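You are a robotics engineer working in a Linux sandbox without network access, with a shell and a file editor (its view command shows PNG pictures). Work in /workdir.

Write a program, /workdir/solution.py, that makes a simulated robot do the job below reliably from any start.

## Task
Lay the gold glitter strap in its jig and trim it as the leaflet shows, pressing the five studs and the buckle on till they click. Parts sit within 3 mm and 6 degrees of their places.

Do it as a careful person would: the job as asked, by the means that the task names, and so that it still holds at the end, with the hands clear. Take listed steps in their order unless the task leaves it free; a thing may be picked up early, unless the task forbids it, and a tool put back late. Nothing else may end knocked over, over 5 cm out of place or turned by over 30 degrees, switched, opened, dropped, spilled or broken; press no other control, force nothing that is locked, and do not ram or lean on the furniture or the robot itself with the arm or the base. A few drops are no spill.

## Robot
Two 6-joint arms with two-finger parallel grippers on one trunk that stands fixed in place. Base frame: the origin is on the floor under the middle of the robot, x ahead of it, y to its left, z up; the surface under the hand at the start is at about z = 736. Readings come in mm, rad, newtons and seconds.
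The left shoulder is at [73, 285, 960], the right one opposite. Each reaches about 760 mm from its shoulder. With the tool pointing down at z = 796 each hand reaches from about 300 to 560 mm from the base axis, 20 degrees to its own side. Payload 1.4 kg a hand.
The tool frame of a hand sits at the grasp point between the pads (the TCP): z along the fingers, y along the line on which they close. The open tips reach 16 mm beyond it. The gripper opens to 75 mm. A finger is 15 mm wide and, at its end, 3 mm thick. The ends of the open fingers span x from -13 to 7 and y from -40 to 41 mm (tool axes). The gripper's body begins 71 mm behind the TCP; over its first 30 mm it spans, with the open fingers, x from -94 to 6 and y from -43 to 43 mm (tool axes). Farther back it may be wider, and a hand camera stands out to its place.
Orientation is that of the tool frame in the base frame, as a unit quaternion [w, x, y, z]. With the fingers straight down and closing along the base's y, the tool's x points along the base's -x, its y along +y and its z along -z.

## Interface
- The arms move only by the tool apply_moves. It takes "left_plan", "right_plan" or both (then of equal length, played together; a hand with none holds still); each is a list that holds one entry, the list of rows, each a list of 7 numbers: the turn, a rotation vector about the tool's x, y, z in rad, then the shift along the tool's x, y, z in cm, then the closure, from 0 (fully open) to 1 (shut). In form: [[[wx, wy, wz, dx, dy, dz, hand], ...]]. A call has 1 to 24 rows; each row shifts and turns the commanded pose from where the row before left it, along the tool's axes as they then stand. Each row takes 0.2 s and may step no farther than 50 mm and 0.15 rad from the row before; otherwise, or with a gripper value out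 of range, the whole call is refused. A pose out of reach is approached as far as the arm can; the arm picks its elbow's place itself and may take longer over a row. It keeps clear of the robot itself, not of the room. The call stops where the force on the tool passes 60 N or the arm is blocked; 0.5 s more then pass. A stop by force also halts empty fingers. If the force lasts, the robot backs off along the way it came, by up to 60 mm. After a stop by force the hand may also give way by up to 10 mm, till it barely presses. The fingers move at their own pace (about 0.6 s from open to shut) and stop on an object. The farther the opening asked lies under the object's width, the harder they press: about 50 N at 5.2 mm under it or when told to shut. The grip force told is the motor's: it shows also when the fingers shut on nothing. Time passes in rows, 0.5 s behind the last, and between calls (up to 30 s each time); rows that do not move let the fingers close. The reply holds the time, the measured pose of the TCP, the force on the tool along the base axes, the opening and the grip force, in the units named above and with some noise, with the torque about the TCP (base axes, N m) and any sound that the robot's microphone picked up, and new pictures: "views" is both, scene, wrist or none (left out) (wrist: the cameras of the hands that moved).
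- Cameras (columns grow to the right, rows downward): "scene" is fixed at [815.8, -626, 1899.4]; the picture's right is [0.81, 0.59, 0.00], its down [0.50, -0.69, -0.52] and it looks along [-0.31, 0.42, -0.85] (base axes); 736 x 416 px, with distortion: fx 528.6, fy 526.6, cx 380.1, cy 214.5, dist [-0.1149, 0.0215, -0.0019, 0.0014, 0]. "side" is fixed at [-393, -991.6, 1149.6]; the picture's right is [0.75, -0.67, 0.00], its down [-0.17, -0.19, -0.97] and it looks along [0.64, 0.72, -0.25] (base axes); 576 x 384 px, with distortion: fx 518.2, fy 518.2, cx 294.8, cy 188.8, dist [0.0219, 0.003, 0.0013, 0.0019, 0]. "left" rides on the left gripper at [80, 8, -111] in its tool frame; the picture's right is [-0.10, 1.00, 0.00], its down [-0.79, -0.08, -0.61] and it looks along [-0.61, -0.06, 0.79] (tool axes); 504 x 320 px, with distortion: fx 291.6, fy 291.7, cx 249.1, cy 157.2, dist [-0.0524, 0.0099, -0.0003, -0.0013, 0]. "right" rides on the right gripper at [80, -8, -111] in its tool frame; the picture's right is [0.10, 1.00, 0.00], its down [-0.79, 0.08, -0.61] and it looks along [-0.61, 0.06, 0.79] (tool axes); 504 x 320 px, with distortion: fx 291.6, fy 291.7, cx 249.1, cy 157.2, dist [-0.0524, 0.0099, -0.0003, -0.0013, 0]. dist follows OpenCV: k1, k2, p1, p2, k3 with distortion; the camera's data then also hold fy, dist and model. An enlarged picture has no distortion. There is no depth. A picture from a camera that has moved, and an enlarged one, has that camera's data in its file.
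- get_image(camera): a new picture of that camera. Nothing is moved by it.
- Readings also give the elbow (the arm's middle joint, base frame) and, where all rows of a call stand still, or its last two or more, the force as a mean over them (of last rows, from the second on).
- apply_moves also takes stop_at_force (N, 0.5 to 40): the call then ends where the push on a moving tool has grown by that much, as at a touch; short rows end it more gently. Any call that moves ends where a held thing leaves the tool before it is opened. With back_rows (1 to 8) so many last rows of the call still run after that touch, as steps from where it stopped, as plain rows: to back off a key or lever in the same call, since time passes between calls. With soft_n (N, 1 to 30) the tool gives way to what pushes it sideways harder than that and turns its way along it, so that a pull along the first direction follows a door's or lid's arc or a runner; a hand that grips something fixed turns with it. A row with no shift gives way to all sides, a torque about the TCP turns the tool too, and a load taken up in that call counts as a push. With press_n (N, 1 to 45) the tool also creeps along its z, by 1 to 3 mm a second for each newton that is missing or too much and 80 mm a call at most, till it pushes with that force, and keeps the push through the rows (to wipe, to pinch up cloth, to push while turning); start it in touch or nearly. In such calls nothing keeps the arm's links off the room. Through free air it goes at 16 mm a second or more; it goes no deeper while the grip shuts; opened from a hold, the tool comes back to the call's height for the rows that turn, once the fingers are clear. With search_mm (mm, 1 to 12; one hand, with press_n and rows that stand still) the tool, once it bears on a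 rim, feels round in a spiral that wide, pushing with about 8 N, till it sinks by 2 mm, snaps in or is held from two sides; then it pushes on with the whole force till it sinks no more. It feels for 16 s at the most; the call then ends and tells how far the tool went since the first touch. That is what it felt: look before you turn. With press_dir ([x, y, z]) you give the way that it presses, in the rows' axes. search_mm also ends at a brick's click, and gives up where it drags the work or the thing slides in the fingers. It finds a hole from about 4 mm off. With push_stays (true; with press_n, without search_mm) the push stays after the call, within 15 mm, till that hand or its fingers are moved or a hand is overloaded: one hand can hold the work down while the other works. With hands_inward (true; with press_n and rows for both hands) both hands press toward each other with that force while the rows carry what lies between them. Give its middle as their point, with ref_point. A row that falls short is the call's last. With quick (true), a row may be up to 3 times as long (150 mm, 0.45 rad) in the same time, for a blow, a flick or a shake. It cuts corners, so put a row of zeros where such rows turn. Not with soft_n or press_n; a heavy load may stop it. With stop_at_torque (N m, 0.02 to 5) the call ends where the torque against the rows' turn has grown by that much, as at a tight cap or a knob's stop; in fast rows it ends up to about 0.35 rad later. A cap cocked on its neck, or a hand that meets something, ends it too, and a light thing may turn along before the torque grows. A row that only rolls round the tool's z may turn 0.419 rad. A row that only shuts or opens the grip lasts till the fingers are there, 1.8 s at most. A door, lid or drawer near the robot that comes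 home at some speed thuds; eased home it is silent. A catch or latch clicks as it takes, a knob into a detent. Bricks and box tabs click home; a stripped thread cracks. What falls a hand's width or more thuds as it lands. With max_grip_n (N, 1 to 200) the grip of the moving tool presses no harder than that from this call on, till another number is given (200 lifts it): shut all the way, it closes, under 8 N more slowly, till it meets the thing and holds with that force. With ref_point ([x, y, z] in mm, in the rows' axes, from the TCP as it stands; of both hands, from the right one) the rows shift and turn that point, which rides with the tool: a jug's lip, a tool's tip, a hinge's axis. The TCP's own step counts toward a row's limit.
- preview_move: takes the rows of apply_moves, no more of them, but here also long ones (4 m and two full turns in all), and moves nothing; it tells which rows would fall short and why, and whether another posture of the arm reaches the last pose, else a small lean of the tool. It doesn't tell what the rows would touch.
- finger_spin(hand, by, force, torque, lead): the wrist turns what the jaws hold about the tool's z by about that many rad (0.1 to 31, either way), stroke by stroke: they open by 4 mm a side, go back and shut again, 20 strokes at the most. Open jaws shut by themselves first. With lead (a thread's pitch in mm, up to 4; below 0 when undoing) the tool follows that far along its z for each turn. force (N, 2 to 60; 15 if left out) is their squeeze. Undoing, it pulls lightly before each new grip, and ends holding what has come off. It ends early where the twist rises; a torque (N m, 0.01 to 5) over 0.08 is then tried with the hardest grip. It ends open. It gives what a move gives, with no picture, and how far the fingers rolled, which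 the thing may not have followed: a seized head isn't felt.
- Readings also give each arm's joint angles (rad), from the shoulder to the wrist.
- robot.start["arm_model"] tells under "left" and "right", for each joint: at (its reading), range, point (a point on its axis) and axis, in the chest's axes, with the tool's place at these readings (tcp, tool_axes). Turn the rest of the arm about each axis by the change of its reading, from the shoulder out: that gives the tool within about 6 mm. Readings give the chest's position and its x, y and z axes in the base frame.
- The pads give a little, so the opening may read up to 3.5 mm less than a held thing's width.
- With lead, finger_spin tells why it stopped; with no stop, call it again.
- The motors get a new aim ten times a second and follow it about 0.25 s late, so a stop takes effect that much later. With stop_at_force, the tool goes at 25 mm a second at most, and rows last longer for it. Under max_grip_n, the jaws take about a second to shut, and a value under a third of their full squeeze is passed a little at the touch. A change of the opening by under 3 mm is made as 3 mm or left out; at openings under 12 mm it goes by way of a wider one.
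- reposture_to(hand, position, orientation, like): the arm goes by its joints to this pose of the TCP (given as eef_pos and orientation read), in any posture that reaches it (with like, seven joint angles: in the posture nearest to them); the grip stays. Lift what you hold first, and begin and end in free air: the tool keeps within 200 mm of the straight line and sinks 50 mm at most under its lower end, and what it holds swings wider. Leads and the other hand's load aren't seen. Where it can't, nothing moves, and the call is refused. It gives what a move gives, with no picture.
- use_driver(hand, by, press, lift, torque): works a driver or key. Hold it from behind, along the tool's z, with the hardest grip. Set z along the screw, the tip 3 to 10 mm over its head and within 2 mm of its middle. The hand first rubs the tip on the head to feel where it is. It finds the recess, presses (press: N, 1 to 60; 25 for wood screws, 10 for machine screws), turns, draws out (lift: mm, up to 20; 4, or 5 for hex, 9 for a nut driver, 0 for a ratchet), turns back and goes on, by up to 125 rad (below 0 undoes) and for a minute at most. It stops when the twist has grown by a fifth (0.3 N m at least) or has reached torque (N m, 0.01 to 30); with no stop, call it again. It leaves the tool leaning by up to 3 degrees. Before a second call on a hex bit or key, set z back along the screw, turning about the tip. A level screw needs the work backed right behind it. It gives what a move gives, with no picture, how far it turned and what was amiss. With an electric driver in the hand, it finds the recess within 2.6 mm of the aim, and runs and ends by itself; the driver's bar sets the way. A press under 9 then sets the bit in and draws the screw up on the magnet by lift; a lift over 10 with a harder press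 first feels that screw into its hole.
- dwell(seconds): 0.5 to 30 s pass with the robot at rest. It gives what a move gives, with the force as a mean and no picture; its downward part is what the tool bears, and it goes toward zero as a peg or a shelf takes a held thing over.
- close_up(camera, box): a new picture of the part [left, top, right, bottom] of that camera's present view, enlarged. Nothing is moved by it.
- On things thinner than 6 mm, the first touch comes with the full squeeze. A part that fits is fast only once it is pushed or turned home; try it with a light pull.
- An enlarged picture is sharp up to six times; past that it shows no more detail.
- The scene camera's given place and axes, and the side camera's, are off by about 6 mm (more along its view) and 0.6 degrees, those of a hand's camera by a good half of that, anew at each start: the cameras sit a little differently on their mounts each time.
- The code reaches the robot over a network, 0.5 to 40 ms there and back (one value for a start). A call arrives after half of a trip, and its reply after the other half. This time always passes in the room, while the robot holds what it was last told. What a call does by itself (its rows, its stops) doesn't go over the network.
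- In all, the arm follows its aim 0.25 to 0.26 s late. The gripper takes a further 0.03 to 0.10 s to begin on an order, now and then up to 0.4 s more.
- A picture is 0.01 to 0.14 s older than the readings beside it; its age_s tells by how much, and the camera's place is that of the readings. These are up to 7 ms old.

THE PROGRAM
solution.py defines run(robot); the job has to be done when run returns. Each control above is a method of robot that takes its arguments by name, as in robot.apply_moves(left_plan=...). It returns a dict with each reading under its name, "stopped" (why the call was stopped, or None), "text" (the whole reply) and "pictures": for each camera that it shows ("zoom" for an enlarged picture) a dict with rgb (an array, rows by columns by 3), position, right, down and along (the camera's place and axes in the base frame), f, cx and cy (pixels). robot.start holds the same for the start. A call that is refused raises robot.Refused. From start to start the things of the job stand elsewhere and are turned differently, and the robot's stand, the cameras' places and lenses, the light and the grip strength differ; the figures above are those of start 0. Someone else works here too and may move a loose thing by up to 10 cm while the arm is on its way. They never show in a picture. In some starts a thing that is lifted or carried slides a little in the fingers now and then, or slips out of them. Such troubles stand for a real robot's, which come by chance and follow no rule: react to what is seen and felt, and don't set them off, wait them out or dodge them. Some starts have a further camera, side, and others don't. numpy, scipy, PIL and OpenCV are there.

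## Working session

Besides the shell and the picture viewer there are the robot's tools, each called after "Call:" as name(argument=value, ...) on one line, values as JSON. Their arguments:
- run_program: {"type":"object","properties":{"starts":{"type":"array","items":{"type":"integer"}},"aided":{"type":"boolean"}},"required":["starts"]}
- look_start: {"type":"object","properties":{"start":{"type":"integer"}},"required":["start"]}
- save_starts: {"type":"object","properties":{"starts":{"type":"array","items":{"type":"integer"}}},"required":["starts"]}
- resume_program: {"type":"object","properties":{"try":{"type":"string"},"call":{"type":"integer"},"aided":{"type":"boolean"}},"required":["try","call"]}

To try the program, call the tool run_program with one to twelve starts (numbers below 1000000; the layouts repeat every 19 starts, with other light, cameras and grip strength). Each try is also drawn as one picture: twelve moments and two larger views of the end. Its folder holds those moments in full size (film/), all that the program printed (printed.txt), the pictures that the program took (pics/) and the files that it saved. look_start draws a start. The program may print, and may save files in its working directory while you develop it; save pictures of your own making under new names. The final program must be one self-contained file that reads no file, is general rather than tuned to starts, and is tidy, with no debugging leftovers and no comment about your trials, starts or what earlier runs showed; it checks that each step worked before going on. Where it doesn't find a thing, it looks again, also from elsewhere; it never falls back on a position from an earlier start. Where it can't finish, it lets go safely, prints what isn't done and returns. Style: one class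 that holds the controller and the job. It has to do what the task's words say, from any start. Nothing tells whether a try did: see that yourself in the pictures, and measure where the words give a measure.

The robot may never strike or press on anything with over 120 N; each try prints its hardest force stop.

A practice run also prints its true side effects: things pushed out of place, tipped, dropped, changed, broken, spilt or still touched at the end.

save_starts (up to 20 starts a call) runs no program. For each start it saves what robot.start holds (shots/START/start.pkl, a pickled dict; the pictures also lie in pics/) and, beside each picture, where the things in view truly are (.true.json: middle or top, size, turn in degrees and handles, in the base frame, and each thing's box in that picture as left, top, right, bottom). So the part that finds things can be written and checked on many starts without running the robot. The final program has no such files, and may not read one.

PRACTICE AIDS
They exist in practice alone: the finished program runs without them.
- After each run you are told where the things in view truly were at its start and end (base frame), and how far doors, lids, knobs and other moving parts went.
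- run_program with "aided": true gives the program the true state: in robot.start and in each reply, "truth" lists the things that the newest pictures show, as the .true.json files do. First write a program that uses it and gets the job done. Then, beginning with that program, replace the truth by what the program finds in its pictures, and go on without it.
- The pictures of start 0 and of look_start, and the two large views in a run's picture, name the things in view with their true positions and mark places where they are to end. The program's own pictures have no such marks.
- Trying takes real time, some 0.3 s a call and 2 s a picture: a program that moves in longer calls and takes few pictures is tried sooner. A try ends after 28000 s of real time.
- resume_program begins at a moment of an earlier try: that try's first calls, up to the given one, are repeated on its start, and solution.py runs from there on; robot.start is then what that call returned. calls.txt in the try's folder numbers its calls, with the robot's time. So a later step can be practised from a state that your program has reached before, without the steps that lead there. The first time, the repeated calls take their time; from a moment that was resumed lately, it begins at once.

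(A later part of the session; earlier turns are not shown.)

```bash
cd /workdir && wc -l src/*.py && ls dev
```

```text
   99 src/a_head.py
  174 src/b_shapes.py
  173 src/c_vision.py
  140 src/d_find.py
   50 src/e_arm.py
   66 src/f_kinds.py
  444 src/g_job.py
  425 src/h_job.py
 1571 total
a.png
aims.py
b.png
base1.py
base2.py
calls.py
cam.py
e1.py
e10.py
e11.py
e12.py
e13.py
e14.py
e15.py
e16.py
e2.py
e3.py
e4.py
e5.py
e6.py
e7.py
e8.py
e9.py
ed.py
exp.py
exp_toppled.py
fits.pkl
fits16.pkl
geo.py
geo2.py
geo3.py
hooks.py
jigs.pkl
jigs2.pkl
kin.py
leads.py
leaf.png
leaf.py
leafb.png
lib.py
lying.pkl
m0.png
m1.png
m2.png
mk.sh
mosaic.py
odd.py
pic.py
plans.py
presses.py
queue.txt
rel.py
replay.py
sheet.py
smoke.py
state.py
states
sync.py
t1.py
t10.py
t11.py
t12.py
t13.py
t14.py
t15.py
t16.py
t17.py
t18.py
t19.py
t2.py
t20.py
t21.py
t22.py
t23.py
t24.py
t25.py
t26.py
t27.py
t28.py
t29.py
t3.py
t30.py
t31.py
t32.py
t33.py
t34.py
t35.py
t36.py
t37.py
t38.py
t39.py
t4.py
t40.py
t41.py
t42.py
t5.py
t6.py
t7.py
t8.py
t9.py
trace.txt
track.py
truth.py
util.py
worlds.pkl
worlds.py
wrap.py
```

```bash
cd /workdir && cat src/g_job.py
```

```text
# ---------------------------------------------------------------- the controller and the job

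class StrapTrimmer:
    """Calibrates each arm on the jig, then fetches and sets the parts by sight and feel.

    Once the jig is found, all poses are in its frame. A step that fails raises RuntimeError.
    """

    def __init__(self, robot):
        self.robot, self.reading = robot, robot.start
        self.scale = 1.0
        self.parts = make_parts()
        self.strap = self.parts[0]
        self.jig = Record(kind=Record(shape=jig_shape()), frame=np.eye(4), known=np.eye(4), lost=False, seated=False)
        self.leaflet, self.rest, self.ruled_out, self.ill_poses = [], [], [], []
        self.scene_base = pose(-TABLE * UP)
        self.arms = [self.make_arm("left", 1), self.make_arm("right", -1)]

    def make_arm(self, name, side):
        model = self.robot.start["arm_model"][name]
        tool = pose(model["tcp"] + 960 * UP, Rotation.from_matrix(np.transpose(model["tool_axes"])).as_rotvec())
        mount = inv(tool) @ camera_of(self.robot.start["pictures"][name])
        home = park_pose(side, np.array(self.robot.start["pictures"]["scene"]["position"]))
        return Record(name=name, side=side, aim=joints_at(side, tool), gap=OPEN, told_mount=mount, mount=mount,
                      base=self.scene_base, offsets=np.zeros(6), tips=None, sightings=[], home=home, parked=False,
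                      load=None, gripped=None, held=None, troubles=0)

    # ------------------------------------------------------------ where the hands are

    def joints(self, arm):
        w, x, y, z = self.reading[arm.name + "_orientation"]
        return joints_at(arm.side, pose(self.reading[arm.name + "_eef_pos"],
                                        Rotation.from_quat((x, y, z, w)).as_rotvec()))

    def hand(self, arm, joints=None):
        """The true pose of the tool, now or at these readings of the joints."""
        return arm.base @ tool_at(arm.side, (self.joints(arm) if joints is None else joints) + arm.offsets)

    def solve(self, arm, tools):
        return joints_at(arm.side, inv(arm.base) @ tools) - arm.offsets

    def effects(self, arm, frame):
        """How a frame that rides on the tool shifts and turns with each joint."""
        turned = self.hand(arm, self.joints(arm) + 1e-4 * np.eye(6)) @ frame
        return np.array([twist_between(self.hand(arm) @ frame, moved) for moved in turned]) * 1e4

    def gap(self, arm):
        return self.reading[arm.name + "_finger_gap"]

    def force(self, arm):
        return self.reading[arm.name + "_ft_force"][2]

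    # ------------------------------------------------------------ keeping clear

    def clouds(self, thing, frame=None):
        if frame is None:
            frame = self.seat(thing) if thing.seated and thing is not self.strap else thing.frame
        return [] if thing.lost else [apply(frame, self.scale * cloud) for cloud in thing.kind.shape.clouds]

    def obstacles(self, but=None):
        clouds = [apply(self.scene_base, block(*sides)) for sides in BODY] + self.clouds(self.jig) + self.rest
        if self.leaflet:
            clouds.append((np.vstack(self.leaflet)[:, None] + block(*[(-8, 8)] * 3)[:8]).reshape(-1, 3))
        others = [part for part in self.parts if part is not but and not (part.seated and but is self.strap)]
        return clouds + [cloud for part in others for cloud in self.clouds(part)]

    def room(self, tools, balls, obstacles, enough):
        centres = balls[0] @ tools[:, :3, :3].transpose(0, 2, 1) + tools[:, None, :3, 3]
        return clearance(obstacles, centres, balls[1], enough)

    def stretch(self, arm, tools):
        """How near the arm comes to its limits at each pose: 0 if far, infinite if beyond."""
        joints = self.solve(arm, tools)
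        left = np.minimum(joints - JOINT_LOW, JOINT_HIGH - joints) - JOINT_SPARE
        return np.where(left.min(-1) < 0, np.inf, 3 * (np.maximum(0, 1 - left / JOINT_EASE) ** 2).sum(-1))

    def strain(self, arm, tools, gap=None, but=None):
        """How ill the hand would come down to each of these poses; with a gap, counting what is in its way."""
        cost = ((np.arccos(np.clip(-tools[:, 2, 2], -1, 1)) - 0.25 * tools[:, 2, 0]) / 0.45) ** 2
        cost += np.maximum(self.stretch(arm, tools), self.stretch(arm, raised(tools, LIFT)))
        for ill in self.ill_poses:
            cost += 1.5 * np.exp(-(((tools - ill) / (0.7, 0.7, 0.7, 70)) ** 2).sum((1, 2)))
        able = np.isfinite(cost)
        if gap is not None and able.any():
            balls = hand_balls(gap)
            tips = apply(tools[able][0], balls[0])[:, 2].min()
            obstacles = [cloud for cloud in self.obstacles(but) if cloud[:, 2].max() > tips - 0.5]
            room = np.min([self.room(raised(tools[able], lift), balls, obstacles, 5) for lift in (0, 8, 25)], 0)
            cost[able] += ((5 - room) / 3) ** 2 + np.minimum(room + 1, 0) ** 2
        at_jig = able & (np.abs(tools[:, :2, 3]) < (130, 30)).all(1)
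        cost[at_jig] += 0.3 * tools[at_jig, 0, 0] ** 2  # looking along the jig, the camera sees less of it
        if but and but.clicks and at_jig.any():
            joints = self.solve(arm, tools[at_jig])
            cost[at_jig] += 5 * np.maximum(effort(arm.side, joints, self.push(arm, joints, -52 * UP)) - 0.9, 0) ** 2
        return cost

    # ------------------------------------------------------------ moving

    def send(self, arm, path):
        """Lead the aim of an arm's joints along a path."""
        rows = []
        for goal in np.clip(path, JOINT_LOW, JOINT_HIGH):
            change = np.abs(goal - arm.aim)
            count = int(max(change.sum() / 0.14, change[:4].sum() / 0.07)) + 1
            for joints in np.linspace(arm.aim, goal, count + 1)[1:]:
                step = twist_between(np.eye(4), inv(tool_at(arm.side, arm.aim)) @ tool_at(arm.side, joints))
                rows.append(np.r_[step[3:], step[:3] / 10, 1 - arm.gap / OPEN].round(7).tolist())
                arm.aim = joints
        for first in range(0, len(rows), 24):
            self.reading = self.listen(self.robot.apply_moves(**{arm.name + "_plan": [rows[first:first + 24]]}))
            stopped = self.reading["stopped"]
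            if stopped or "short by" in self.reading["text"]:
                self.renew_aim(arm)
                raise RuntimeError(stopped or "the arm can't follow its path")

    def renew_aim(self, arm):
        """Set an arm's aim to where the arm is: after a stop or a short row, it is no longer known."""
        arm.aim = self.joints(arm)
        place, turn, angles = (self.reading[arm.name + key] for key in ("_eef_pos", "_orientation", "_joint angles"))
        with suppress(self.robot.Refused):
            self.reading = self.listen(self.robot.reposture_to(hand=arm.name, position=place, orientation=turn,
                                                               like=angles))

    def listen(self, reply):
        """Note the snap of a part that goes home, and the pop of one that comes off."""
        for sound in re.findall("snap|pop", str(reply.get("heard"))):
            nearest = min((part for part in self.parts if part.clicks), key=lambda part: min(
                norm(apply(self.hand(arm), BETWEEN_TIPS)[:2] - self.seat(part)[:2, 3]) for arm in self.arms))
            nearest.clicked = sound == "snap"
        return reply

    def set_gap(self, arm, gap):
        arm.gap = min(gap, OPEN)
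        self.send(arm, [arm.aim] * 3)

    def lower(self, arm, depth):
        """Lower the hand along a straight line, with the lead that its aim has now."""
        start, lead = self.hand(arm), arm.aim - self.joints(arm)
        self.send(arm, [self.solve(arm, raised(start, -step)) + lead
                        for step in np.linspace(0, depth, int(depth / 4) + 2)[1:]])

    def lift(self, arm):
        start = self.hand(arm)
        self.send(arm, [self.joints(arm)] + [self.solve(arm, raised(start, height)) + LIFT_LEAD
                                             for height in (0, 3, 6, 9, 13, 18, 25, 35, LIFT)])

    def settle(self, arm, goal, within):
        """Correct the aim until the soft joints have brought the hand to a pose.

        Each try comes from above, so that the friction stays alike, and asks a little less.
        """
        wind_up = self.solve(arm, raised(goal, 6)) - self.solve(arm, goal)
        for attempt, slack in enumerate((0, 0, 0, 0.1, 0.2, 0.4, 0.6, 0.9, 1.2, 1.6, 2, 3, 4)):
            hand, near = self.hand(arm), within + slack
            miss = twist_between(hand, goal)
            miss[3:] *= norm(miss[3:]) > 0.01 + 0.005 * near
            if norm(miss[:2]) < near and abs(miss[2]) < near and not miss[3:].any():
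                return
            if apart(hand, goal) > 70 or attempt and np.abs(arm.aim - self.joints(arm)).max() > 0.07:
                break
            change = self.solve(arm, nudged(hand, miss)) - self.joints(arm)
            if attempt > 1:  # damped, as a nearly straight arm overshoots
                effects = self.effects(arm, np.eye(4)) * LEVER
                change = np.linalg.solve(effects @ effects.T + 40 ** 2 * np.eye(6), effects @ (miss * LEVER))
            aim = arm.aim + (0.7 if attempt else 1) * change
            self.send(arm, [aim + wind_up, aim])
        raise RuntimeError("something keeps the hand from its place")

    def travel(self, arm, goal, margin=20, within=5):
        """Go to a pose above the work, drawing the arm in and up as far as things in the way ask."""
        self.park(but=arm)
        arm.parked = False
        balls = hand_balls(arm.gap)
        if arm.load:
            points = apply(arm.held, self.scale * arm.load.kind.shape.points[::23])
            balls = np.r_[balls[0], points], np.r_[balls[1], np.zeros(len(points))]
        ends, ways = np.array([self.joints(arm), self.solve(arm, goal)]), []
        for tucked, share in product(TUCKED, (0, 0.15, 0.3, 0.5, 0.75, 1)):
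            corners = np.insert(ends, 1, ends + share * (tucked - ends) * (0, 1, 1, 1, 1, 0), axis=0)
            tools = self.hand(arm, np.vstack(list(map(np.linspace, corners, corners[1:], (5, 20, 5)))))
            room = self.room(tools, balls, self.obstacles(arm.load), margin)
            ways.append((room.min() - 4 * share, corners))
            if room.min() > min(room[0], room[-1]) - 3:
                break
        self.send(arm, max(ways, key=lambda way: way[0])[1][1:])
        self.settle(arm, goal, within)

    def park(self, but=None):
        for arm in self.arms:
            if arm is not but and not arm.parked:
                self.travel(arm, arm.base @ arm.home, 30, within=60)
                arm.parked = True

    def push(self, arm, joints, force, point=BETWEEN_TIPS):
        """The aim with which a point of the tool bears on something with a force, at these joint angles."""
        work = [self.hand(arm, joints + step)[..., :3, :] @ (*point, 1) @ force for step in 1e-4 * np.eye(7, 6)]
        return joints + (np.array(work[:6]) - work[6]).T * 1e4 / JOINT_STIFFNESS

    def bear_down(self, arm, force):
        """Slowly make the fingertips press on what they touch or hold with just this force."""
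        self.send(arm, np.linspace(arm.aim, self.push(arm, self.joints(arm), -force * UP), 5)[1:])

    def wrist_step(self, arm, shift, yaw):
        """The turn of the wrist's joints alone that shifts the load sideways and turns it about the vertical."""
        return np.r_[0, 0, 0, np.linalg.solve(self.effects(arm, arm.held)[3:, (0, 1, 5)].T, (*shift[:2], yaw))]

    # ------------------------------------------------------------ looking

    def zoom(self, name, camera, points):
        """A picture of a camera, enlarged so that it just holds these points."""
        lens = self.robot.start["pictures"][name]
        size = np.array(lens["rgb"].shape[1::-1])
        seen = apply(inv(camera), points)
        flat = np.clip(seen[:, :2] / np.maximum(seen[:, 2:], 1), -1.1, 1.1)
        flat *= 1 + lens["dist"][0] * (flat ** 2).sum(1, keepdims=True)
        pixels = np.clip(flat * lens["f"] + (lens["cx"], lens["cy"]), 0, size)
        half = size * np.clip((np.ptp(pixels, axis=0) / size).max(), 1 / 6, 1) / 2
        middle = np.clip((pixels.min(0) + pixels.max(0)) / 2, half, size - half)
        box = np.r_[middle - half, middle + half].round().astype(int).tolist()
        return self.listen(self.robot.close_up(camera=name, box=box))["pictures"]["zoom"]

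    def snap(self, arm, place, radius):
        """A hand camera's view of what lies round a place, with the fingers masked."""
        camera = self.hand(arm) @ arm.mount
        picture = self.zoom(arm.name, camera, place + circle(radius, 0) * (1, 0.8, 1) @ camera[:3, :3].T)
        joints = joints_at(arm.side, camera_of(picture) @ inv(arm.told_mount))
        tool = self.hand(arm, joints)
        view = make_view(picture, tool @ arm.mount)
        view.joints, view.tool = joints, tool
        fingers = finger_clouds(self.gap(arm)) + [block((-94, 6), (-75, 75), (-85, -66))]
        cover(view, [apply(tool, cloud) for cloud in fingers], 0.8 if arm.tips else 5)
        return view

    def snap_along(self, arm, frame, reach):
        """Two views that together hold the jig or the strap."""
        return [self.snap(arm, apply(frame, (self.scale * x, 0, 10)), 55 + reach) for x in (-65, 65)]

    def overview(self):
        """The scene camera's whole view, and enlarged views of its parts that may show the table."""
        size = np.array(self.robot.start["pictures"]["scene"]["rgb"].shape[1::-1])
        table = apply(self.scene_base, list(product(range(190, 760, 20), range(-560, 560, 20), [TABLE])))
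        views = []
        for corner, span in [((0, 0), 1)] + [(corner, 0.35) for corner in product((0, 0.325, 0.65), repeat=2)]:
            box = np.r_[size * corner, size * corner + size * span].round().astype(int)
            if views and not ((project(views[0], table) > box[:2]) & (project(views[0], table) < box[2:])).all(1).any():
                continue
            picture = self.robot.close_up(camera="scene", box=box.tolist())["pictures"]["zoom"]
            views.append(make_view(picture, self.scene_base @ camera_of(picture)))
        return views

    # ------------------------------------------------------------ finding the work

    def first_views(self):
        """Views to seek the jig in: those of the scene camera, then one of each hand held high over the table."""
        for arm in self.arms:
            self.send(arm, [joints_at(arm.side, arm.home)])
            arm.parked = True
        yield self.overview()
        for arm in self.arms:
            self.travel(arm, arm.base @ hand_pose((400, arm.side * 60, 930), -0.5 * arm.side, 0.6))
            yield [self.snap(arm, (440, 0, 0), 900)]

    def find_jig(self):
        """Find the jig and make its frame the frame of the work."""
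        for views in self.first_views():
            for fit in sorted(spot_jig(plan_view(views, (150, -450), (750, 500), 1.5)), key=lambda fit: -fit.quality):
                if fit.quality > 1.45 * GOOD_FIT:
                    eye = views[0].camera[:3, 3]
                    self.scale = eye[2] / (eye[2] - fit.frame[2, 3])
                    to_jig = inv(pose(eye + self.scale * (fit.frame[:3, 3] - eye), heading(fit.frame) * UP))
                    self.scene_base = self.arms[0].base = self.arms[1].base = to_jig @ self.scene_base
                    self.first = Record(base=self.scene_base, scale=self.scale, eye=apply(to_jig, eye))
                    return
        raise RuntimeError("the jig is nowhere to be seen")

    def survey(self):
        """Note what stands and lies round the jig."""
        self.park()
        views = self.overview()
        plan = plan_view(views, (-750, -220), (750, 750), 2.5)
        self.leaflet, self.rest = spot_leaflet(plan), spot_rest(plan)
        self.note_parts(views, self.parts)

    def spot(self, plan, kind, thorough=False):
        """The likely poses of loose parts of a kind in a plan, best first; if thorough, also toppled or on the jig."""
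        plan, scale, fits = Record(**{**vars(plan), "cover": plan.cover.copy()}), self.scale, []
        cover(plan, self.leaflet[:1], 3)
        if kind is self.strap.kind:
            fits = spot_strap(plan, kind, scale)
        else:
            margin, known = (3, self.parts) if thorough else (1, [part for part in self.parts if part.seated])
            cover(plan, [cloud for part in known if part is not self.strap for cloud in self.clouds(part)], margin)
            if thorough:
                levels = scale * np.array([10, BED + STRAP_TOP])
                fits = spot_small(plan, kind, scale, levels) + spot_toppled(plan, kind, scale, kind.tint, levels)
            cover(plan, self.rest + self.clouds(self.jig) + self.clouds(self.strap), margin)
            fits += spot_toppled(plan, kind, scale, GOLD) if thorough else spot_small(plan, kind, scale)
        frames = []
        for fit in sorted(fits, key=lambda fit: -fit.quality):
            if fit.quality > 0.18 and all(norm(fit.frame[:2, 3] - frame[:2, 3]) > kind.radius for frame in frames):
                frames.append(fit.frame)
        return frames

    def note_parts(self, views, parts, thorough=False):
        """Note where the loose ones of these parts show in the scene camera's views."""
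        plan, spotted, taken = plan_view(views, *TABLE_TOP, PLAN_PIXEL), {}, list(self.ruled_out)
        for part in sorted((part for part in parts if not part.seated), key=lambda part: part.lost):
            if id(part.kind) not in spotted:
                spotted[id(part.kind)] = self.spot(plan, part.kind, thorough)
            for frame in spotted[id(part.kind)]:
                if all(kind is not part.kind or norm((frame - other)[:2, 3]) > 12 for kind, other in taken):
                    part.frame, part.lost = frame, False
                    taken.append((part.kind, frame))
                    break

    def recognise(self, arm, part, frame):
        """Whether a part lies as it was spotted. A stud that only seemed toppled may be of any colour."""
        return self.sight(arm, part, frame, 10) and is_toppled(part.kind, part.frame) >= is_toppled(part.kind, frame)

    def look_round(self, arm, part, place, thorough=False):
        """Look for a part round a place with a hand's camera; whether it is there."""
        plan = plan_view([self.snap(arm, place, 400)], place[:2] - 140, place[:2] + 140, PLAN_PIXEL)
        frames = sorted(self.spot(plan, part.kind, thorough)[:3], key=lambda frame: norm(frame[:3, 3] - place))
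        part.lost = not any(self.recognise(arm, part, frame) for frame in frames)
        return not part.lost

    def confirm(self, arm, part):
        """Measure a loose part with a hand's camera, or note that it isn't anywhere near."""
        frame = part.frame
        if part is self.strap:
            found = self.sight(arm, part, frame, 25)
        else:
            found = (is_toppled(part.kind, frame) and self.recognise(arm, part, frame)
                     or any(self.look_round(arm, part, frame[:3, 3], thorough) for thorough in (False, True)))
        if not found:
            self.rule_out(part, frame)

    def rule_out(self, part, frame):
        part.lost = True
        self.ruled_out.append((part.kind, frame))

    def viewpoints(self, arm, place, sways, distances):
        """The free poses from which a hand's camera sees a place."""
        tools = np.array([hand_pose(place, yaw * DEG, tilt * DEG) @ pose(turn=(sway * DEG, 0, 0)) @ pose((40, 0, -away))
                          for yaw, tilt, sway, away in product(range(0, 360, 15), (-15, 0, 15, 30), sways, distances)])
        tools = tools[self.stretch(arm, tools) < 2]
        return tools[self.room(tools, hand_balls(OPEN), self.obstacles(), 50) > 45] if len(tools) else tools

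    def find(self, part):
        """Search for a missing part: by the scene camera, then all over the table by the hands' cameras."""
        part.sought = True
        self.park()
        views = self.overview()
        self.note_parts(views, self.parts)
        if part.lost and sum(kind is part.kind for kind, _ in self.ruled_out) < 4:
            self.note_parts(views, [part], thorough=True)
        for arm in self.arms[::-1]:
            for x, y in product(range(-350, 351, 140)[::arm.side], (-130, 0, 130)):
                if not part.lost:
                    return
                place = np.array([x, y, 0.0])
                tools = self.viewpoints(arm, place, (0,), (110, 180))
                if len(tools) and arm.side * apply(inv(arm.base), place)[1] > -60:
                    arm.gap = OPEN
                    self.travel(arm, tools[(self.strain(arm, tools) + self.solve(arm, tools)[:, 5] ** 2).argmin()], 45)
                    for other in self.parts:
                        if other.lost:
                            self.look_round(arm, other, place, thorough=True)
        if part.lost:
            self.ruled_out.clear()
            raise RuntimeError(f"the {part.name} is nowhere to be seen")

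    # ------------------------------------------------------------ calibrating

    def calibrate(self, arm):
        """Learn the errors of an arm's joints and of its camera's mount from views of the jig."""
        tools = self.viewpoints(arm, (0, 0, 15), (-20, 0, 20), (110, 180))
        joints = self.solve(arm, tools) * (2, 1, 1, 1, 1, 0.5)
        novelty = 9 - np.abs(joints[:, 4:]).sum(1) - np.abs(tools[:, 2, 0]) + tools[:, 2, 3] / 200
        self.set_gap(arm, OPEN)
        for _ in range(14):
            choice = np.where(self.stretch(arm, tools) < 2.5, novelty, -1).argmax()
            novelty = np.minimum(novelty, norm(joints - joints[choice], axis=1))
            with suppress(RuntimeError):  # any pose that the hand has got to will do
                self.travel(arm, tools[choice], 45)
            if not arm.tips:
                self.sight_fingertips(arm)
            self.sight_jig(arm)
            if len(arm.sightings) >= 8 and arm.tips:
                return
        if len(arm.sightings) < 3:
            raise RuntimeError(f"the {arm.name} hand's camera doesn't see the jig")

    def sight_fingertips(self, arm):
        views = [make_view(self.zoom(arm.name, arm.mount, [(FINGER_FRONT, side * OPEN / 2, 8)]), arm.told_mount)
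                 for side in (-1, 1)]
        for view in views:
            cover(view, [block((-90, 9), (-60, 60), (-60, -5))], 0)
        shape = make_shape([[cloud] for cloud in finger_clouds(OPEN, (FINGER[0], (-25, -37, 10)))], spacing=0.3)
        guesses = [pose(depth * arm.told_mount[:3, 2]) for depth in (0, -3, 3, -6, 6, -9, 9)]
        fit = locate(views, shape, guesses, 1, 10, (5, 5, 5, 0.004, 0.004, 0.004), 0.4, 7)
        if fit.quality > 0.5:
            arm.tips = Record(seen=apply(inv(arm.told_mount) @ fit.frame, BETWEEN_TIPS))
            self.fit_arms()

    def sight_jig(self, arm):
        reach = 35 if len(arm.sightings) < 3 else 12
        views = self.snap_along(arm, np.eye(4), reach)
        tilts = [(0, 0), (3, 0), (-3, 0), (0, 3), (0, -3)]
        guesses = [pose(z * UP, np.array([*tilt, yaw]) * DEG)
                   for z, yaw, tilt in product((0, -10, 10, -20, 20), (0, -3, 3, -6, 6), tilts)]
        spread = (20, 20, 20, 0.1, 0.1, 0.1)
        fit = locate(views, self.jig.kind.shape, guesses[:reach * 4], self.scale, reach, spread, 1.5, 4)
        for grain in (1.5, 0.8):
            fit = refine(views, self.jig.kind.shape, fit.frame, self.scale, fit.frame, spread, grain)
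        if fit.quality > 0.4 and np.trace(fit.doubt) < 2:
            seen = inv(views[0].camera) @ fit.frame
            seen[:3, 3] /= self.scale
            doubt = fit.doubt + np.diag(np.square((0.7, 0.7, 0.4, 0.003, 0.003, 0.003)))
            arm.sightings.append(Record(joints=views[0].joints, seen=seen, weight=inv(np.linalg.cholesky(doubt))))
            self.fit_arms()

    def fit_arms(self):
        """Fit the work's scale and each arm's base, camera mount and joint offsets to all sightings."""
        spread = np.r_[15, 15, 12, [3.5] * 3, [0.006] * 3, [0.04] * 6]
        arms = [arm for arm in self.arms if arm.tips or arm.sightings]

        def misses(values):
            self.scale, found = self.first.scale * (1 + 0.02 * values[0]), []
            for arm, errors in zip(arms, values[1:].reshape(-1, 15) * spread):
                arm.base = pose(errors[:3]) @ self.first.base
                arm.mount, arm.offsets = nudged(arm.told_mount, errors[3:9]), errors[9:]
                if arm.tips:
                    found.append((apply(arm.mount, arm.tips.seen) - BETWEEN_TIPS) / 0.3)
                for sighting in arm.sightings:
                    seen = sighting.seen.copy()
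                    seen[:3, 3] *= self.scale
                    jig = self.hand(arm, sighting.joints) @ arm.mount @ seen
                    found.append(sighting.weight @ twist_between(np.eye(4), jig))
            return np.concatenate([values, *found])

        misses(least_squares(misses, np.zeros(1 + 15 * len(arms)), loss="soft_l1", f_scale=2, max_nfev=25).x)
        self.scene_base = pose(self.first.eye * (self.scale / self.first.scale - 1)) @ self.first.base
```

```bash
cd /workdir && cat src/h_job.py
```

```text
    # ------------------------------------------------------------ measuring parts

    def views_of(self, arm, part, frame, reach):
        if part is self.strap:
            return self.snap_along(arm, frame, reach)
        return [self.snap(arm, apply(frame, 5 * UP), self.scale * part.kind.radius + reach + 3)]

    def shape_of(self, part, but=None):
        """The shape that a part shows: what is fast on the strap belongs to it, what is loose only hides."""
        fast, loose = [], []
        for trim in self.parts[part.step + 1:]:
            place = trim.place - part.place * (part is not self.strap)
            if part is self.strap and trim.clicked and trim.seated and trim is not but:
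                fast.append((trim.kind.shape, place))
            elif trim.seated and (part is self.strap or not place[:2].any()):
                loose.append(lathe(product([trim.kind.radius + 2], (0.2, trim.kind.height))) + place)
        return joined(part.kind.shape, fast, loose)

    def sight(self, arm, part, frame, reach):
        """Measure a part that should lie within reach of a pose; whether it is there."""
        kind, shape, views = part.kind, self.shape_of(part), self.views_of(arm, part, frame, reach)
        if is_toppled(kind, frame):
            points = apply(frame, self.scale * shape.points)
            frame = pose((*points[:, :2].mean(0), points[:, 2].min()))
        if part is self.strap:
            turns = [np.array(turn) * reach / 600 for turn in product((0, -4, 4), (0, -1, 1), (0, -1, 1, -2, 2))]
            depths, spread = (0, -reach / 2, reach / 2), (reach, reach, reach / 2, 0.1, 0.05, 0.1)
        else:
            turns = [yaw * UP for yaw in ((0,) if kind.round else (0, -0.12, 0.12, -0.25, 0.25, -0.4, 0.4))]
            depths, spread = (0,), (reach, reach, 3, 0.01, 0.01, 0.001 if kind.round else 0.2)
        ray = unit(frame[:3, 3] - views[0].camera[:3, 3])
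        guesses = [pose(depth * ray) @ frame @ pose(turn=turn) for depth in depths for turn in turns]
        fit = locate(views, shape, guesses, self.scale, reach, spread, 0.7 + kind.radius / 150, 5)
        fit = refine(views, shape, fit.frame, self.scale, frame, spread, 0.4 + kind.radius / 300)
        if part is not self.strap and not part.seated:
            other = fit_slanted(views, kind, self.scale, [frame], reach + 2, 0.55 + kind.radius / 150)
            fit = other if other.quality > max(0.35, (1.7 if kind.round else 1.18) * fit.quality) else fit
        if fit.quality < GOOD_FIT * (1.5 if part.seated and part is not self.strap else 1):
            return False
        alike = fit.frame @ like_turns(kind)
        part.frame, part.lost = alike[np.square(alike - part.frame).sum((1, 2)).argmin()], False
        return True

    def sight_load(self, arm):
        """Measure how a hand holds its load, which may have slid or tipped between the fingers."""
        part, kind, shape = arm.load, arm.load.kind, self.shape_of(arm.load)
        views = self.views_of(arm, part, self.hand(arm) @ arm.held, 5)
        tool, grain = views[0].tool, 0.3 + kind.radius / 300
        part.frame, gripped = tool @ arm.held, tool @ arm.gripped
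        yaws = (0,) if kind.round else np.array((0, -1, 1, -2, 2, -3, 3)) * 2 / (kind.radius + 5)
        tips = np.array((0, -1, 1, -2, 2, -3, 3, -4, 4)) * 2 / (kind.radius + 10)
        pivot = tool @ pose(apply(arm.held, self.scale * kind.grip_at + 3 * UP))
        still = [gripped @ pose(turn=yaw * UP) for yaw in yaws]
        moved = [raised(pivot @ pose(turn=(0, tip, 0)) @ inv(pivot) @ guess, -drop)
                 for drop, tip, guess in product(np.arange(0, 0.6 * kind.height, 4), tips, still)]
        fits = []
        for guesses, reach, spread in ((still, 4, (1.5, 1.5, 1.5, 0.015, 0.015)), (moved, 10, (2, 2, 8, 0.15, 0.15))):
            spread = (*spread, 0.001 if kind.round else 0.1)
            frame = locate(views, shape, guesses, self.scale, reach, spread, 1.8 * grain, reach // 2).frame
            fits.append(refine(views, shape, frame, self.scale, gripped, spread, grain))
        slid = fits[1].quality > 1.2 * fits[0].quality
        if fits[int(slid)].quality < GOOD_FIT:
            raise RuntimeError(f"the {part.name} isn't seen in the hand")
        arm.held = inv(tool) @ fits[int(slid)].frame
        if slid:
            arm.gripped = arm.held

    def sight_seat(self, arm, part):
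        """Measure what a part is set on: the jig, or the strap round its post."""
        if part is self.strap:
            support, shape = self.jig, self.jig.kind.shape
            views = self.snap_along(arm, support.known, 10)
        else:
            support, shape = self.strap, self.shape_of(self.strap, part)
            views = [self.snap(arm, apply(support.frame, self.scale * part.place * (1, 1, 0)), 65)]
        for view in views:
            cover(view, self.clouds(part, view.tool @ arm.held if arm.load else self.seat(part)), 1.5)
        spread = (4, 4, 0.8, 0.01, 0.01, 0.015)
        fit = locate(views, shape, [support.frame, support.known], self.scale, 7, spread, 1.0)
        fit = refine(views, shape, fit.frame, self.scale, support.known, spread, 0.6)
        if fit.quality < GOOD_FIT:
            raise RuntimeError(f"the seat of the {part.name} isn't seen")
        support.frame = fit.frame

    def seat(self, part):
        support = self.jig if part is self.strap else self.strap
        return support.frame @ pose(self.scale * part.place, part.yaw * UP)

    def off_seat(self, part, frame):
        """How far a pose of a part is shifted and turned from its seat."""
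        seat, period = self.seat(part), 2 * np.pi / part.kind.symmetry
        yaw = (heading(inv(seat) @ frame) + period / 2) % period - period / 2
        return frame[:3, 3] - seat[:3, 3], 0.0 if part.kind.round else yaw

    # ------------------------------------------------------------ planning

    def grips(self, part):
        """The ways to hold a part. The strap is held by its tall post, or by the stud on that."""
        if part is self.strap:
            stacked = sum(trim.seated for trim in self.parts[1:3]) + self.parts[3].clicked
            part.kind.grip_at[2], width = ((10, 5), (14, 5), (22, 5), (22.3, 15))[stacked]
            part.kind.widths = dict.fromkeys(part.kind.widths, width)
        return grips_on(part.kind, self.scale, part.frame)

    def grip_costs(self, arm, part, frame, opening):
        """The strain of each way to hold a part at a pose, with the fingers opened by so much."""
        grips = self.grips(part)
        costs = np.zeros(grips.tools.shape[:2])
        for width in set(grips.widths):
            tools = frame @ grips.tools[grips.widths == width]
            costs[grips.widths == width] = self.strain(arm, tools.reshape(-1, 4, 4), width + opening, part).reshape(
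                tools.shape[:2])
        return costs + grips.costs[:, None]

    def free_spots(self, part):
        """Poses on the bare table where a part can wait for another grip, or from which a stud falls upright."""
        ends, yaws = (np.linspace(-105, 105, 8), range(0, 360, 30)) if part is self.strap else ([0], [0])
        spots = np.array(level_poses(product(range(-280, 281, 40), range(-140, 101, 30), [0]), yaws))
        centres = spots[:, None, :3, 3] + spots[:, None, :3, 0] * np.c_[ends] + 20 * UP
        room = clearance(self.obstacles(part), centres, min(part.kind.radius, 20), 25, floor=False)
        room = np.minimum(room, centres[..., 1].min(1) - TABLE_TOP[0][1] - 30)
        spots = spots[room >= min(25, np.sort(room)[-12])]
        if is_toppled(part.kind, part.frame):
            slants = [pose(turn=yaw * DEG * UP) @ slanted(part.kind, self.scale, lean(part.frame) - righting * DEG)
                      for yaw, righting in product(range(0, 360, 45), (42, 60))]
            spots = np.vstack(spots[:, None] @ slants)
        return spots

    def plan(self, part):
        """The easiest way to take a part to its seat, or to a spot from where that is easier."""
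        grips, spots = self.grips(part), self.free_spots(part)
        tools = spots[:, None, None] @ grips.tools[:, ::part.kind.symmetry // 12 or 1]
        at_seat = [2 * self.grip_costs(arm, part, self.seat(part), 11).min(1) for arm in self.arms]
        at_spots = [self.strain(arm, tools.reshape(-1, 4, 4)).reshape(tools.shape[:3]).min(2) for arm in self.arms]
        onward = np.hstack([spot + seat for spot, seat in zip(at_spots, at_seat)]).min(1)
        if is_toppled(part.kind, part.frame):
            at_seat, onward = np.full(np.shape(at_seat), np.inf), 0
        onward += 2.3 * 3 ** part.halts + norm(spots[:, :2, 3], axis=1) / 500
        moves = []
        for arm, seat, spot in zip(self.arms, at_seat, at_spots):
            here = self.grip_costs(arm, part, part.frame, 12)
            costs = here.min(1) + np.vstack([seat, 0.3 * spot + onward[:, None]])
            stop, way = np.unravel_index(costs.argmin(), costs.shape)
            moves.append(Record(cost=costs.min(), arm=arm, tool=grips.tools[way, here[way].argmin()],
                                width=grips.widths[way], halt=spots[stop - 1] if stop else None))
        move = min(moves, key=lambda move: move.cost)
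        if np.isinf(move.cost):
            self.rule_out(part, part.frame)
            raise RuntimeError(f"the {part.name} is out of reach")
        return move

    def plan_in_place(self, part, frame):
        """The easiest grip on a part at a pose, if it may be with the arm that is at work."""
        grips = self.grips(part)
        costs = np.array([self.grip_costs(arm, part, frame, 10) + 1.5 * arm.parked for arm in self.arms])
        side, way, turn = np.unravel_index(costs.argmin(), costs.shape)
        return Record(arm=self.arms[side], tool=grips.tools[way, turn], width=grips.widths[way])

    def easiest(self, arm, frames):
        """The strain of the easiest way to bring the load to any of these poses, and the load's pose for it."""
        frames = (frames[:, None] @ like_turns(arm.load.kind)).reshape(-1, 4, 4)
        costs = self.strain(arm, frames @ inv(arm.held), self.gap(arm) + 12, arm.load) + 10 * lean(frames)
        return costs.min(), frames[costs.argmin()]

    # ------------------------------------------------------------ handling parts

    def fetch(self, part):
        """Go to a loose part and lift it; if it lies otherwise than thought, only note how it lies."""
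        move, planned = self.plan(part), part.frame
        arm = move.arm
        arm.gap = OPEN
        try:
            self.travel(arm, raised(planned @ move.tool, LIFT))
        except RuntimeError:
            if part.troubles > 1:
                self.confirm(arm, part)
            raise
        self.confirm(arm, part)
        if not part.lost and apart(planned, part.frame) < 18:
            self.grasp(move, part)
            part.halt = move.halt
            self.lift(arm)

    def grasp(self, move, part):
        arm, planned = move.arm, part.frame
        arm.gap = min(move.width + 14, OPEN)
        for height, within, reach in ((28 if part is self.strap else 18, 2, 8), (4, 1.5, 4)):
            self.settle(arm, raised(part.frame @ move.tool, height), within)
            if not self.sight(arm, part, part.frame, reach) or apart(planned, part.frame) > 18:
                raise RuntimeError(f"the {part.name} isn't under the fingers")
            self.settle(arm, raised(part.frame @ move.tool, height), 2.5)
        self.settle(arm, part.frame @ move.tool, 1.2)
        self.set_gap(arm, 0)
        if not max(2.0, move.width - 5) < self.gap(arm) < move.width + 2:
            raise RuntimeError(f"the fingers missed the {part.name}")
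        held = inv(self.hand(arm)) @ part.frame
        arm.load, arm.troubles = part, 0
        arm.gripped = arm.held = pose((0, -apply(held, self.scale * part.kind.grip_at)[1], 0)) @ held

    def release(self, arm):
        """Open the fingers as far as their neighbours allow, and lift the hand."""
        part, hand, arm.load = arm.load, self.hand(arm), None
        if part:
            part.frame = hand @ arm.held
        gaps = self.gap(arm) + np.array([8, 11, 15, 20])
        self.set_gap(arm, min(gaps, key=lambda gap: self.strain(arm, raised(hand, 3)[None], gap, part)[0] - gap / 6))
        self.lift(arm)

    def set_down(self, arm, spots):
        """Leave the load on the table. A stud that was toppled has to be sought anew, by its colour."""
        part, toppled = arm.load, is_toppled(arm.load.kind, arm.load.frame)
        cost, frame = self.easiest(arm, spots)
        if np.isinf(cost):
            raise RuntimeError(f"there is no place to leave the {part.name}")
        self.travel(arm, raised(frame @ inv(arm.held), LIFT))
        self.settle(arm, raised(frame @ inv(arm.held), 18), 2.5)
        self.lower(arm, 24)
        self.release(arm)
        part.lost, part.halts = toppled, part.halts + (not toppled)

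    def deliver(self, arm, part):
        """Bring the load to its halt or, if this grip allows it, into its seat."""
        self.sight_load(arm)
        halt, part.halt = part.halt, None
        cost, frame = self.easiest(arm, (self.seat(part) if halt is None else halt)[None])
        if cost > 8 * 2 ** part.halts or is_toppled(part.kind, part.frame):
            return self.set_down(arm, self.free_spots(part))
        if halt is not None:
            return self.set_down(arm, halt[None])
        self.travel(arm, raised(frame @ inv(arm.held), LIFT))
        self.engage(arm, part, inv(self.seat(part)) @ frame)
        part.seated, self.strap.checked = True, False
        if part.clicks:
            self.press(arm, part, arm.held[:3, 3])
        else:
            self.bed_in(arm, part)
        self.release(arm)

    def engage(self, arm, part, turn):
        """Dab the load lightly on its seat, correcting by what the camera sees, until it sinks in."""
        top = self.scale * part.slide
        for height, within in ((top + 10, 2.5), (top + 4, 1.5)):
            self.settle(arm, raised(self.seat(part) @ turn @ inv(arm.held), height), within)
            self.sight_load(arm)
            self.sight_seat(arm, part)
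        touch = raised(self.seat(part) @ turn, top)
        self.settle(arm, raised(touch @ inv(arm.held), 3), 1.2)
        lead = arm.aim - self.joints(arm)
        depth, force = (6, 0.6) if top > 10 else (3, 3)  # a push would drag a part aside that slides far
        path = [self.solve(arm, raised(touch @ inv(arm.held), height)) + lead for height in (13, 13, 7, 3, 0, -depth)]
        path = np.array(path + [self.push(arm, path[-1], force * way, arm.held[:3, 3])
                                for way in (-UP, *circle(1 / 3, -1, count=6), -UP)])
        aims = [np.zeros(3)] * 4 + [*circle(1.2, 0, count=4), *circle(2.2, 0, count=6)]
        for attempt, aim in enumerate(aims):
            self.send(arm, path if attempt else path[3:])
            self.sight_seat(arm, part)
            hand = self.hand(arm)
            shift, yaw = self.off_seat(part, hand @ arm.held)
            if part.clicked or norm(shift[:2]) + abs(yaw) * part.span < 2.5 and shift[2] < top - 2.3:
                return
            ray = (hand @ arm.held - hand @ arm.mount)[:3, 3]
            shift = shift + ray * np.clip(top - shift[2], -2, 2) / ray[2]
            path += self.wrist_step(arm, 0.7 * (aim - shift), -0.7 * yaw)
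        raise RuntimeError(f"the {part.name} doesn't go into its seat")

    def bed_in(self, arm, part):
        """Push the strap or a ring gently down into its seat, and turn it straight."""
        self.lower(arm, max(0, self.off_seat(part, self.hand(arm) @ arm.held)[0][2]) + 3)
        for _ in range(5):
            self.sight_load(arm)
            self.sight_seat(arm, part)
            yaw = self.off_seat(part, self.hand(arm) @ arm.held)[1]
            if abs(yaw) < 1.5 * DEG:
                break
            self.send(arm, [arm.aim + self.wrist_step(arm, (0, 0), -yaw)])
        self.bear_down(arm, 2.5)

    def press(self, arm, part, point):
        """Bear down on a part, as straight as the arm can and ever harder, till it clicks; then ease off."""
        joints = self.joints(arm)
        way = min(np.vstack([circle(slant, -1) for slant in (0, 0.06, 0.12, 0.18, 0.24)]),
                  key=lambda way: max(1.05, effort(arm.side, joints, self.push(arm, joints, 52 * way, point))))
        for force in (12, 22, 31, 38, 44, 49, 54, 57):
            if part.clicked or self.force(arm) > 48:
                break
            aim, now = self.push(arm, joints, force * way, point), self.joints(arm)
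            self.send(arm, np.linspace(arm.aim, now + (aim - now) / max(1, effort(arm.side, now, aim)), 3)[1:])
        self.bear_down(arm, 0.4 * self.force(arm))
        self.bear_down(arm, 5)

    def press_on_top(self, part):
        """Press a part that stands on its posts home with the tips of the nearly shut fingers."""
        height = self.scale * (part.kind.height - part.kind.grip_at[2]) + 2.5
        move = self.plan_in_place(part, raised(self.seat(part), height))
        arm = move.arm
        arm.gap = 2
        self.travel(arm, raised(self.seat(part) @ move.tool, LIFT))
        for lift, within in ((14, 2.5), (5, 1.5)):
            self.settle(arm, raised(self.seat(part) @ move.tool, height + lift), within)
            self.sight_seat(arm, part)
        self.settle(arm, raised(self.seat(part) @ move.tool, height + 3), 1.2)
        self.lower(arm, 7)
        self.press(arm, part, apply(inv(self.hand(arm)) @ self.seat(part), height * UP))
        if not part.clicked:
            raise RuntimeError(f"the {part.name} doesn't click")
        self.lift(arm)

    def overlook(self):
        """Bring a hand to where its camera sees the whole jig from one side; that arm."""
        ways = np.array(list(product(range(50, 131, 10), (-15, 0, 15, 30)))) * DEG
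        tools = np.array([hand_pose((0, 0, BED), yaw, tilt) @ pose(-85 * UP) for yaw, tilt in ways])
        costs = np.array([self.strain(arm, tools, OPEN) + 5 * np.cos(ways[:, 0]) ** 2 + 3 * arm.parked
                          for arm in self.arms])
        side, way = np.unravel_index(costs.argmin(), costs.shape)
        arm = self.arms[side]
        if apart(self.hand(arm), tools[way]) > 22:
            arm.gap = OPEN
            self.travel(arm, tools[way])
        return arm

    def inspect(self, part):
        """Look whether a part sits as it should; if it doesn't, see to it."""
        arm = self.overlook()
        self.sight_seat(arm, part)
        part.lost = not any(self.sight(arm, part, self.seat(part), reach) for reach in (8, 15))
        shift, yaw = self.off_seat(part, part.frame)
        if part is self.strap:
            ends = np.outer((-1, 1), (part.span, 0, 0))
            part.seated = np.abs(apply(part.frame, ends) - apply(self.seat(part), ends)).max() < 2.5
        else:
            part.seated = norm(shift[:2]) < 4 and shift[2] < 6
        if part.lost or not part.seated:
            part.seated = part.clicked = False
        elif part.clicks and not part.clicked:
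            self.strap.checked = False
            self.press_on_top(part)
        elif not part.clicks and abs(yaw) > 4 * DEG:
            self.strap.checked = False
            move = self.plan_in_place(part, part.frame)
            self.travel(move.arm, raised(part.frame @ move.tool, LIFT))
            self.grasp(move, part)
            self.bed_in(move.arm, part)
            self.release(move.arm)
        else:
            part.checked, part.turns = True, 0
            part.known = pose(part.frame[:3, 3], heading(part.frame) * UP)

    # ------------------------------------------------------------ the job

    def advance(self, part):
        """Do the next thing that a part needs. Once the strap is off the table, all that is missing is sought."""
        arm = next((arm for arm in self.arms if arm.load), None)
        missing = [other for other in self.parts if other.lost and (other is part or part.step and not other.sought)]
        if arm and (arm.load is not part or arm.troubles > 1):
            self.set_down(arm, self.free_spots(arm.load))
        elif arm:
            self.deliver(arm, part)
        elif part.seated:
            self.inspect(part)
        elif missing:
            self.find(missing[0])
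        else:
            self.fetch(part)

    def back_off(self):
        """After a trouble: stop pushing, feel whether the load is still there, and draw the hand up."""
        for arm in self.arms:
            if not arm.parked:
                arm.troubles += 1
                self.ill_poses.append(self.hand(arm))
                self.send(arm, [self.joints(arm)] * 4)
                if arm.load and self.gap(arm) < 2:
                    arm.load.seated, arm.load = True, None  # it may have fallen into its seat: look there first
                if arm.gap == 0 and (not arm.load or arm.load.seated):
                    self.release(arm)
                elif self.hand(arm)[2, 3] < 2 * LIFT:
                    self.lift(arm)
                self.renew_aim(arm)

    def complete(self):
        """Work on the first part that isn't known to sit right, until there is none."""
        troubled = False
        while part := next((part for part in self.parts if not part.checked), None):
            part.turns += 1
            if part.troubles > 11 or part.turns > 60:
                raise RuntimeError(f"the {part.name} can't be set")
            try:
                if troubled:
                    self.back_off()
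                troubled = False
                self.advance(part)
            except RuntimeError as trouble:
                print(f"Trouble with the {part.name}: {trouble}")
                part.troubles += 1
                troubled, self.strap.checked = True, False

    def withdraw(self):
        """Leave what is held on the table and take the hands away."""
        for _ in range(4):
            with suppress(RuntimeError, self.robot.Refused):
                self.back_off()
                for arm in self.arms:
                    if arm.load:
                        self.set_down(arm, self.free_spots(arm.load))
                return self.park()

    def work(self):
        try:
            self.find_jig()
            self.survey()
            for arm in self.arms[::-1]:
                self.calibrate(arm)
            self.complete()
            for part in self.parts:
                part.checked = False  # a last look at everything, now that nothing more is done beside it
            self.complete()
            print("Done: the strap lies in its jig with all its trims on.")
        except Exception as trouble:
            print(f"Stopped: {trouble}. Not done:", ", ".join(part.name for part in self.parts if not part.checked))
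        finally:
            self.withdraw()


def run(robot):
    StrapTrimmer(robot).work()
```

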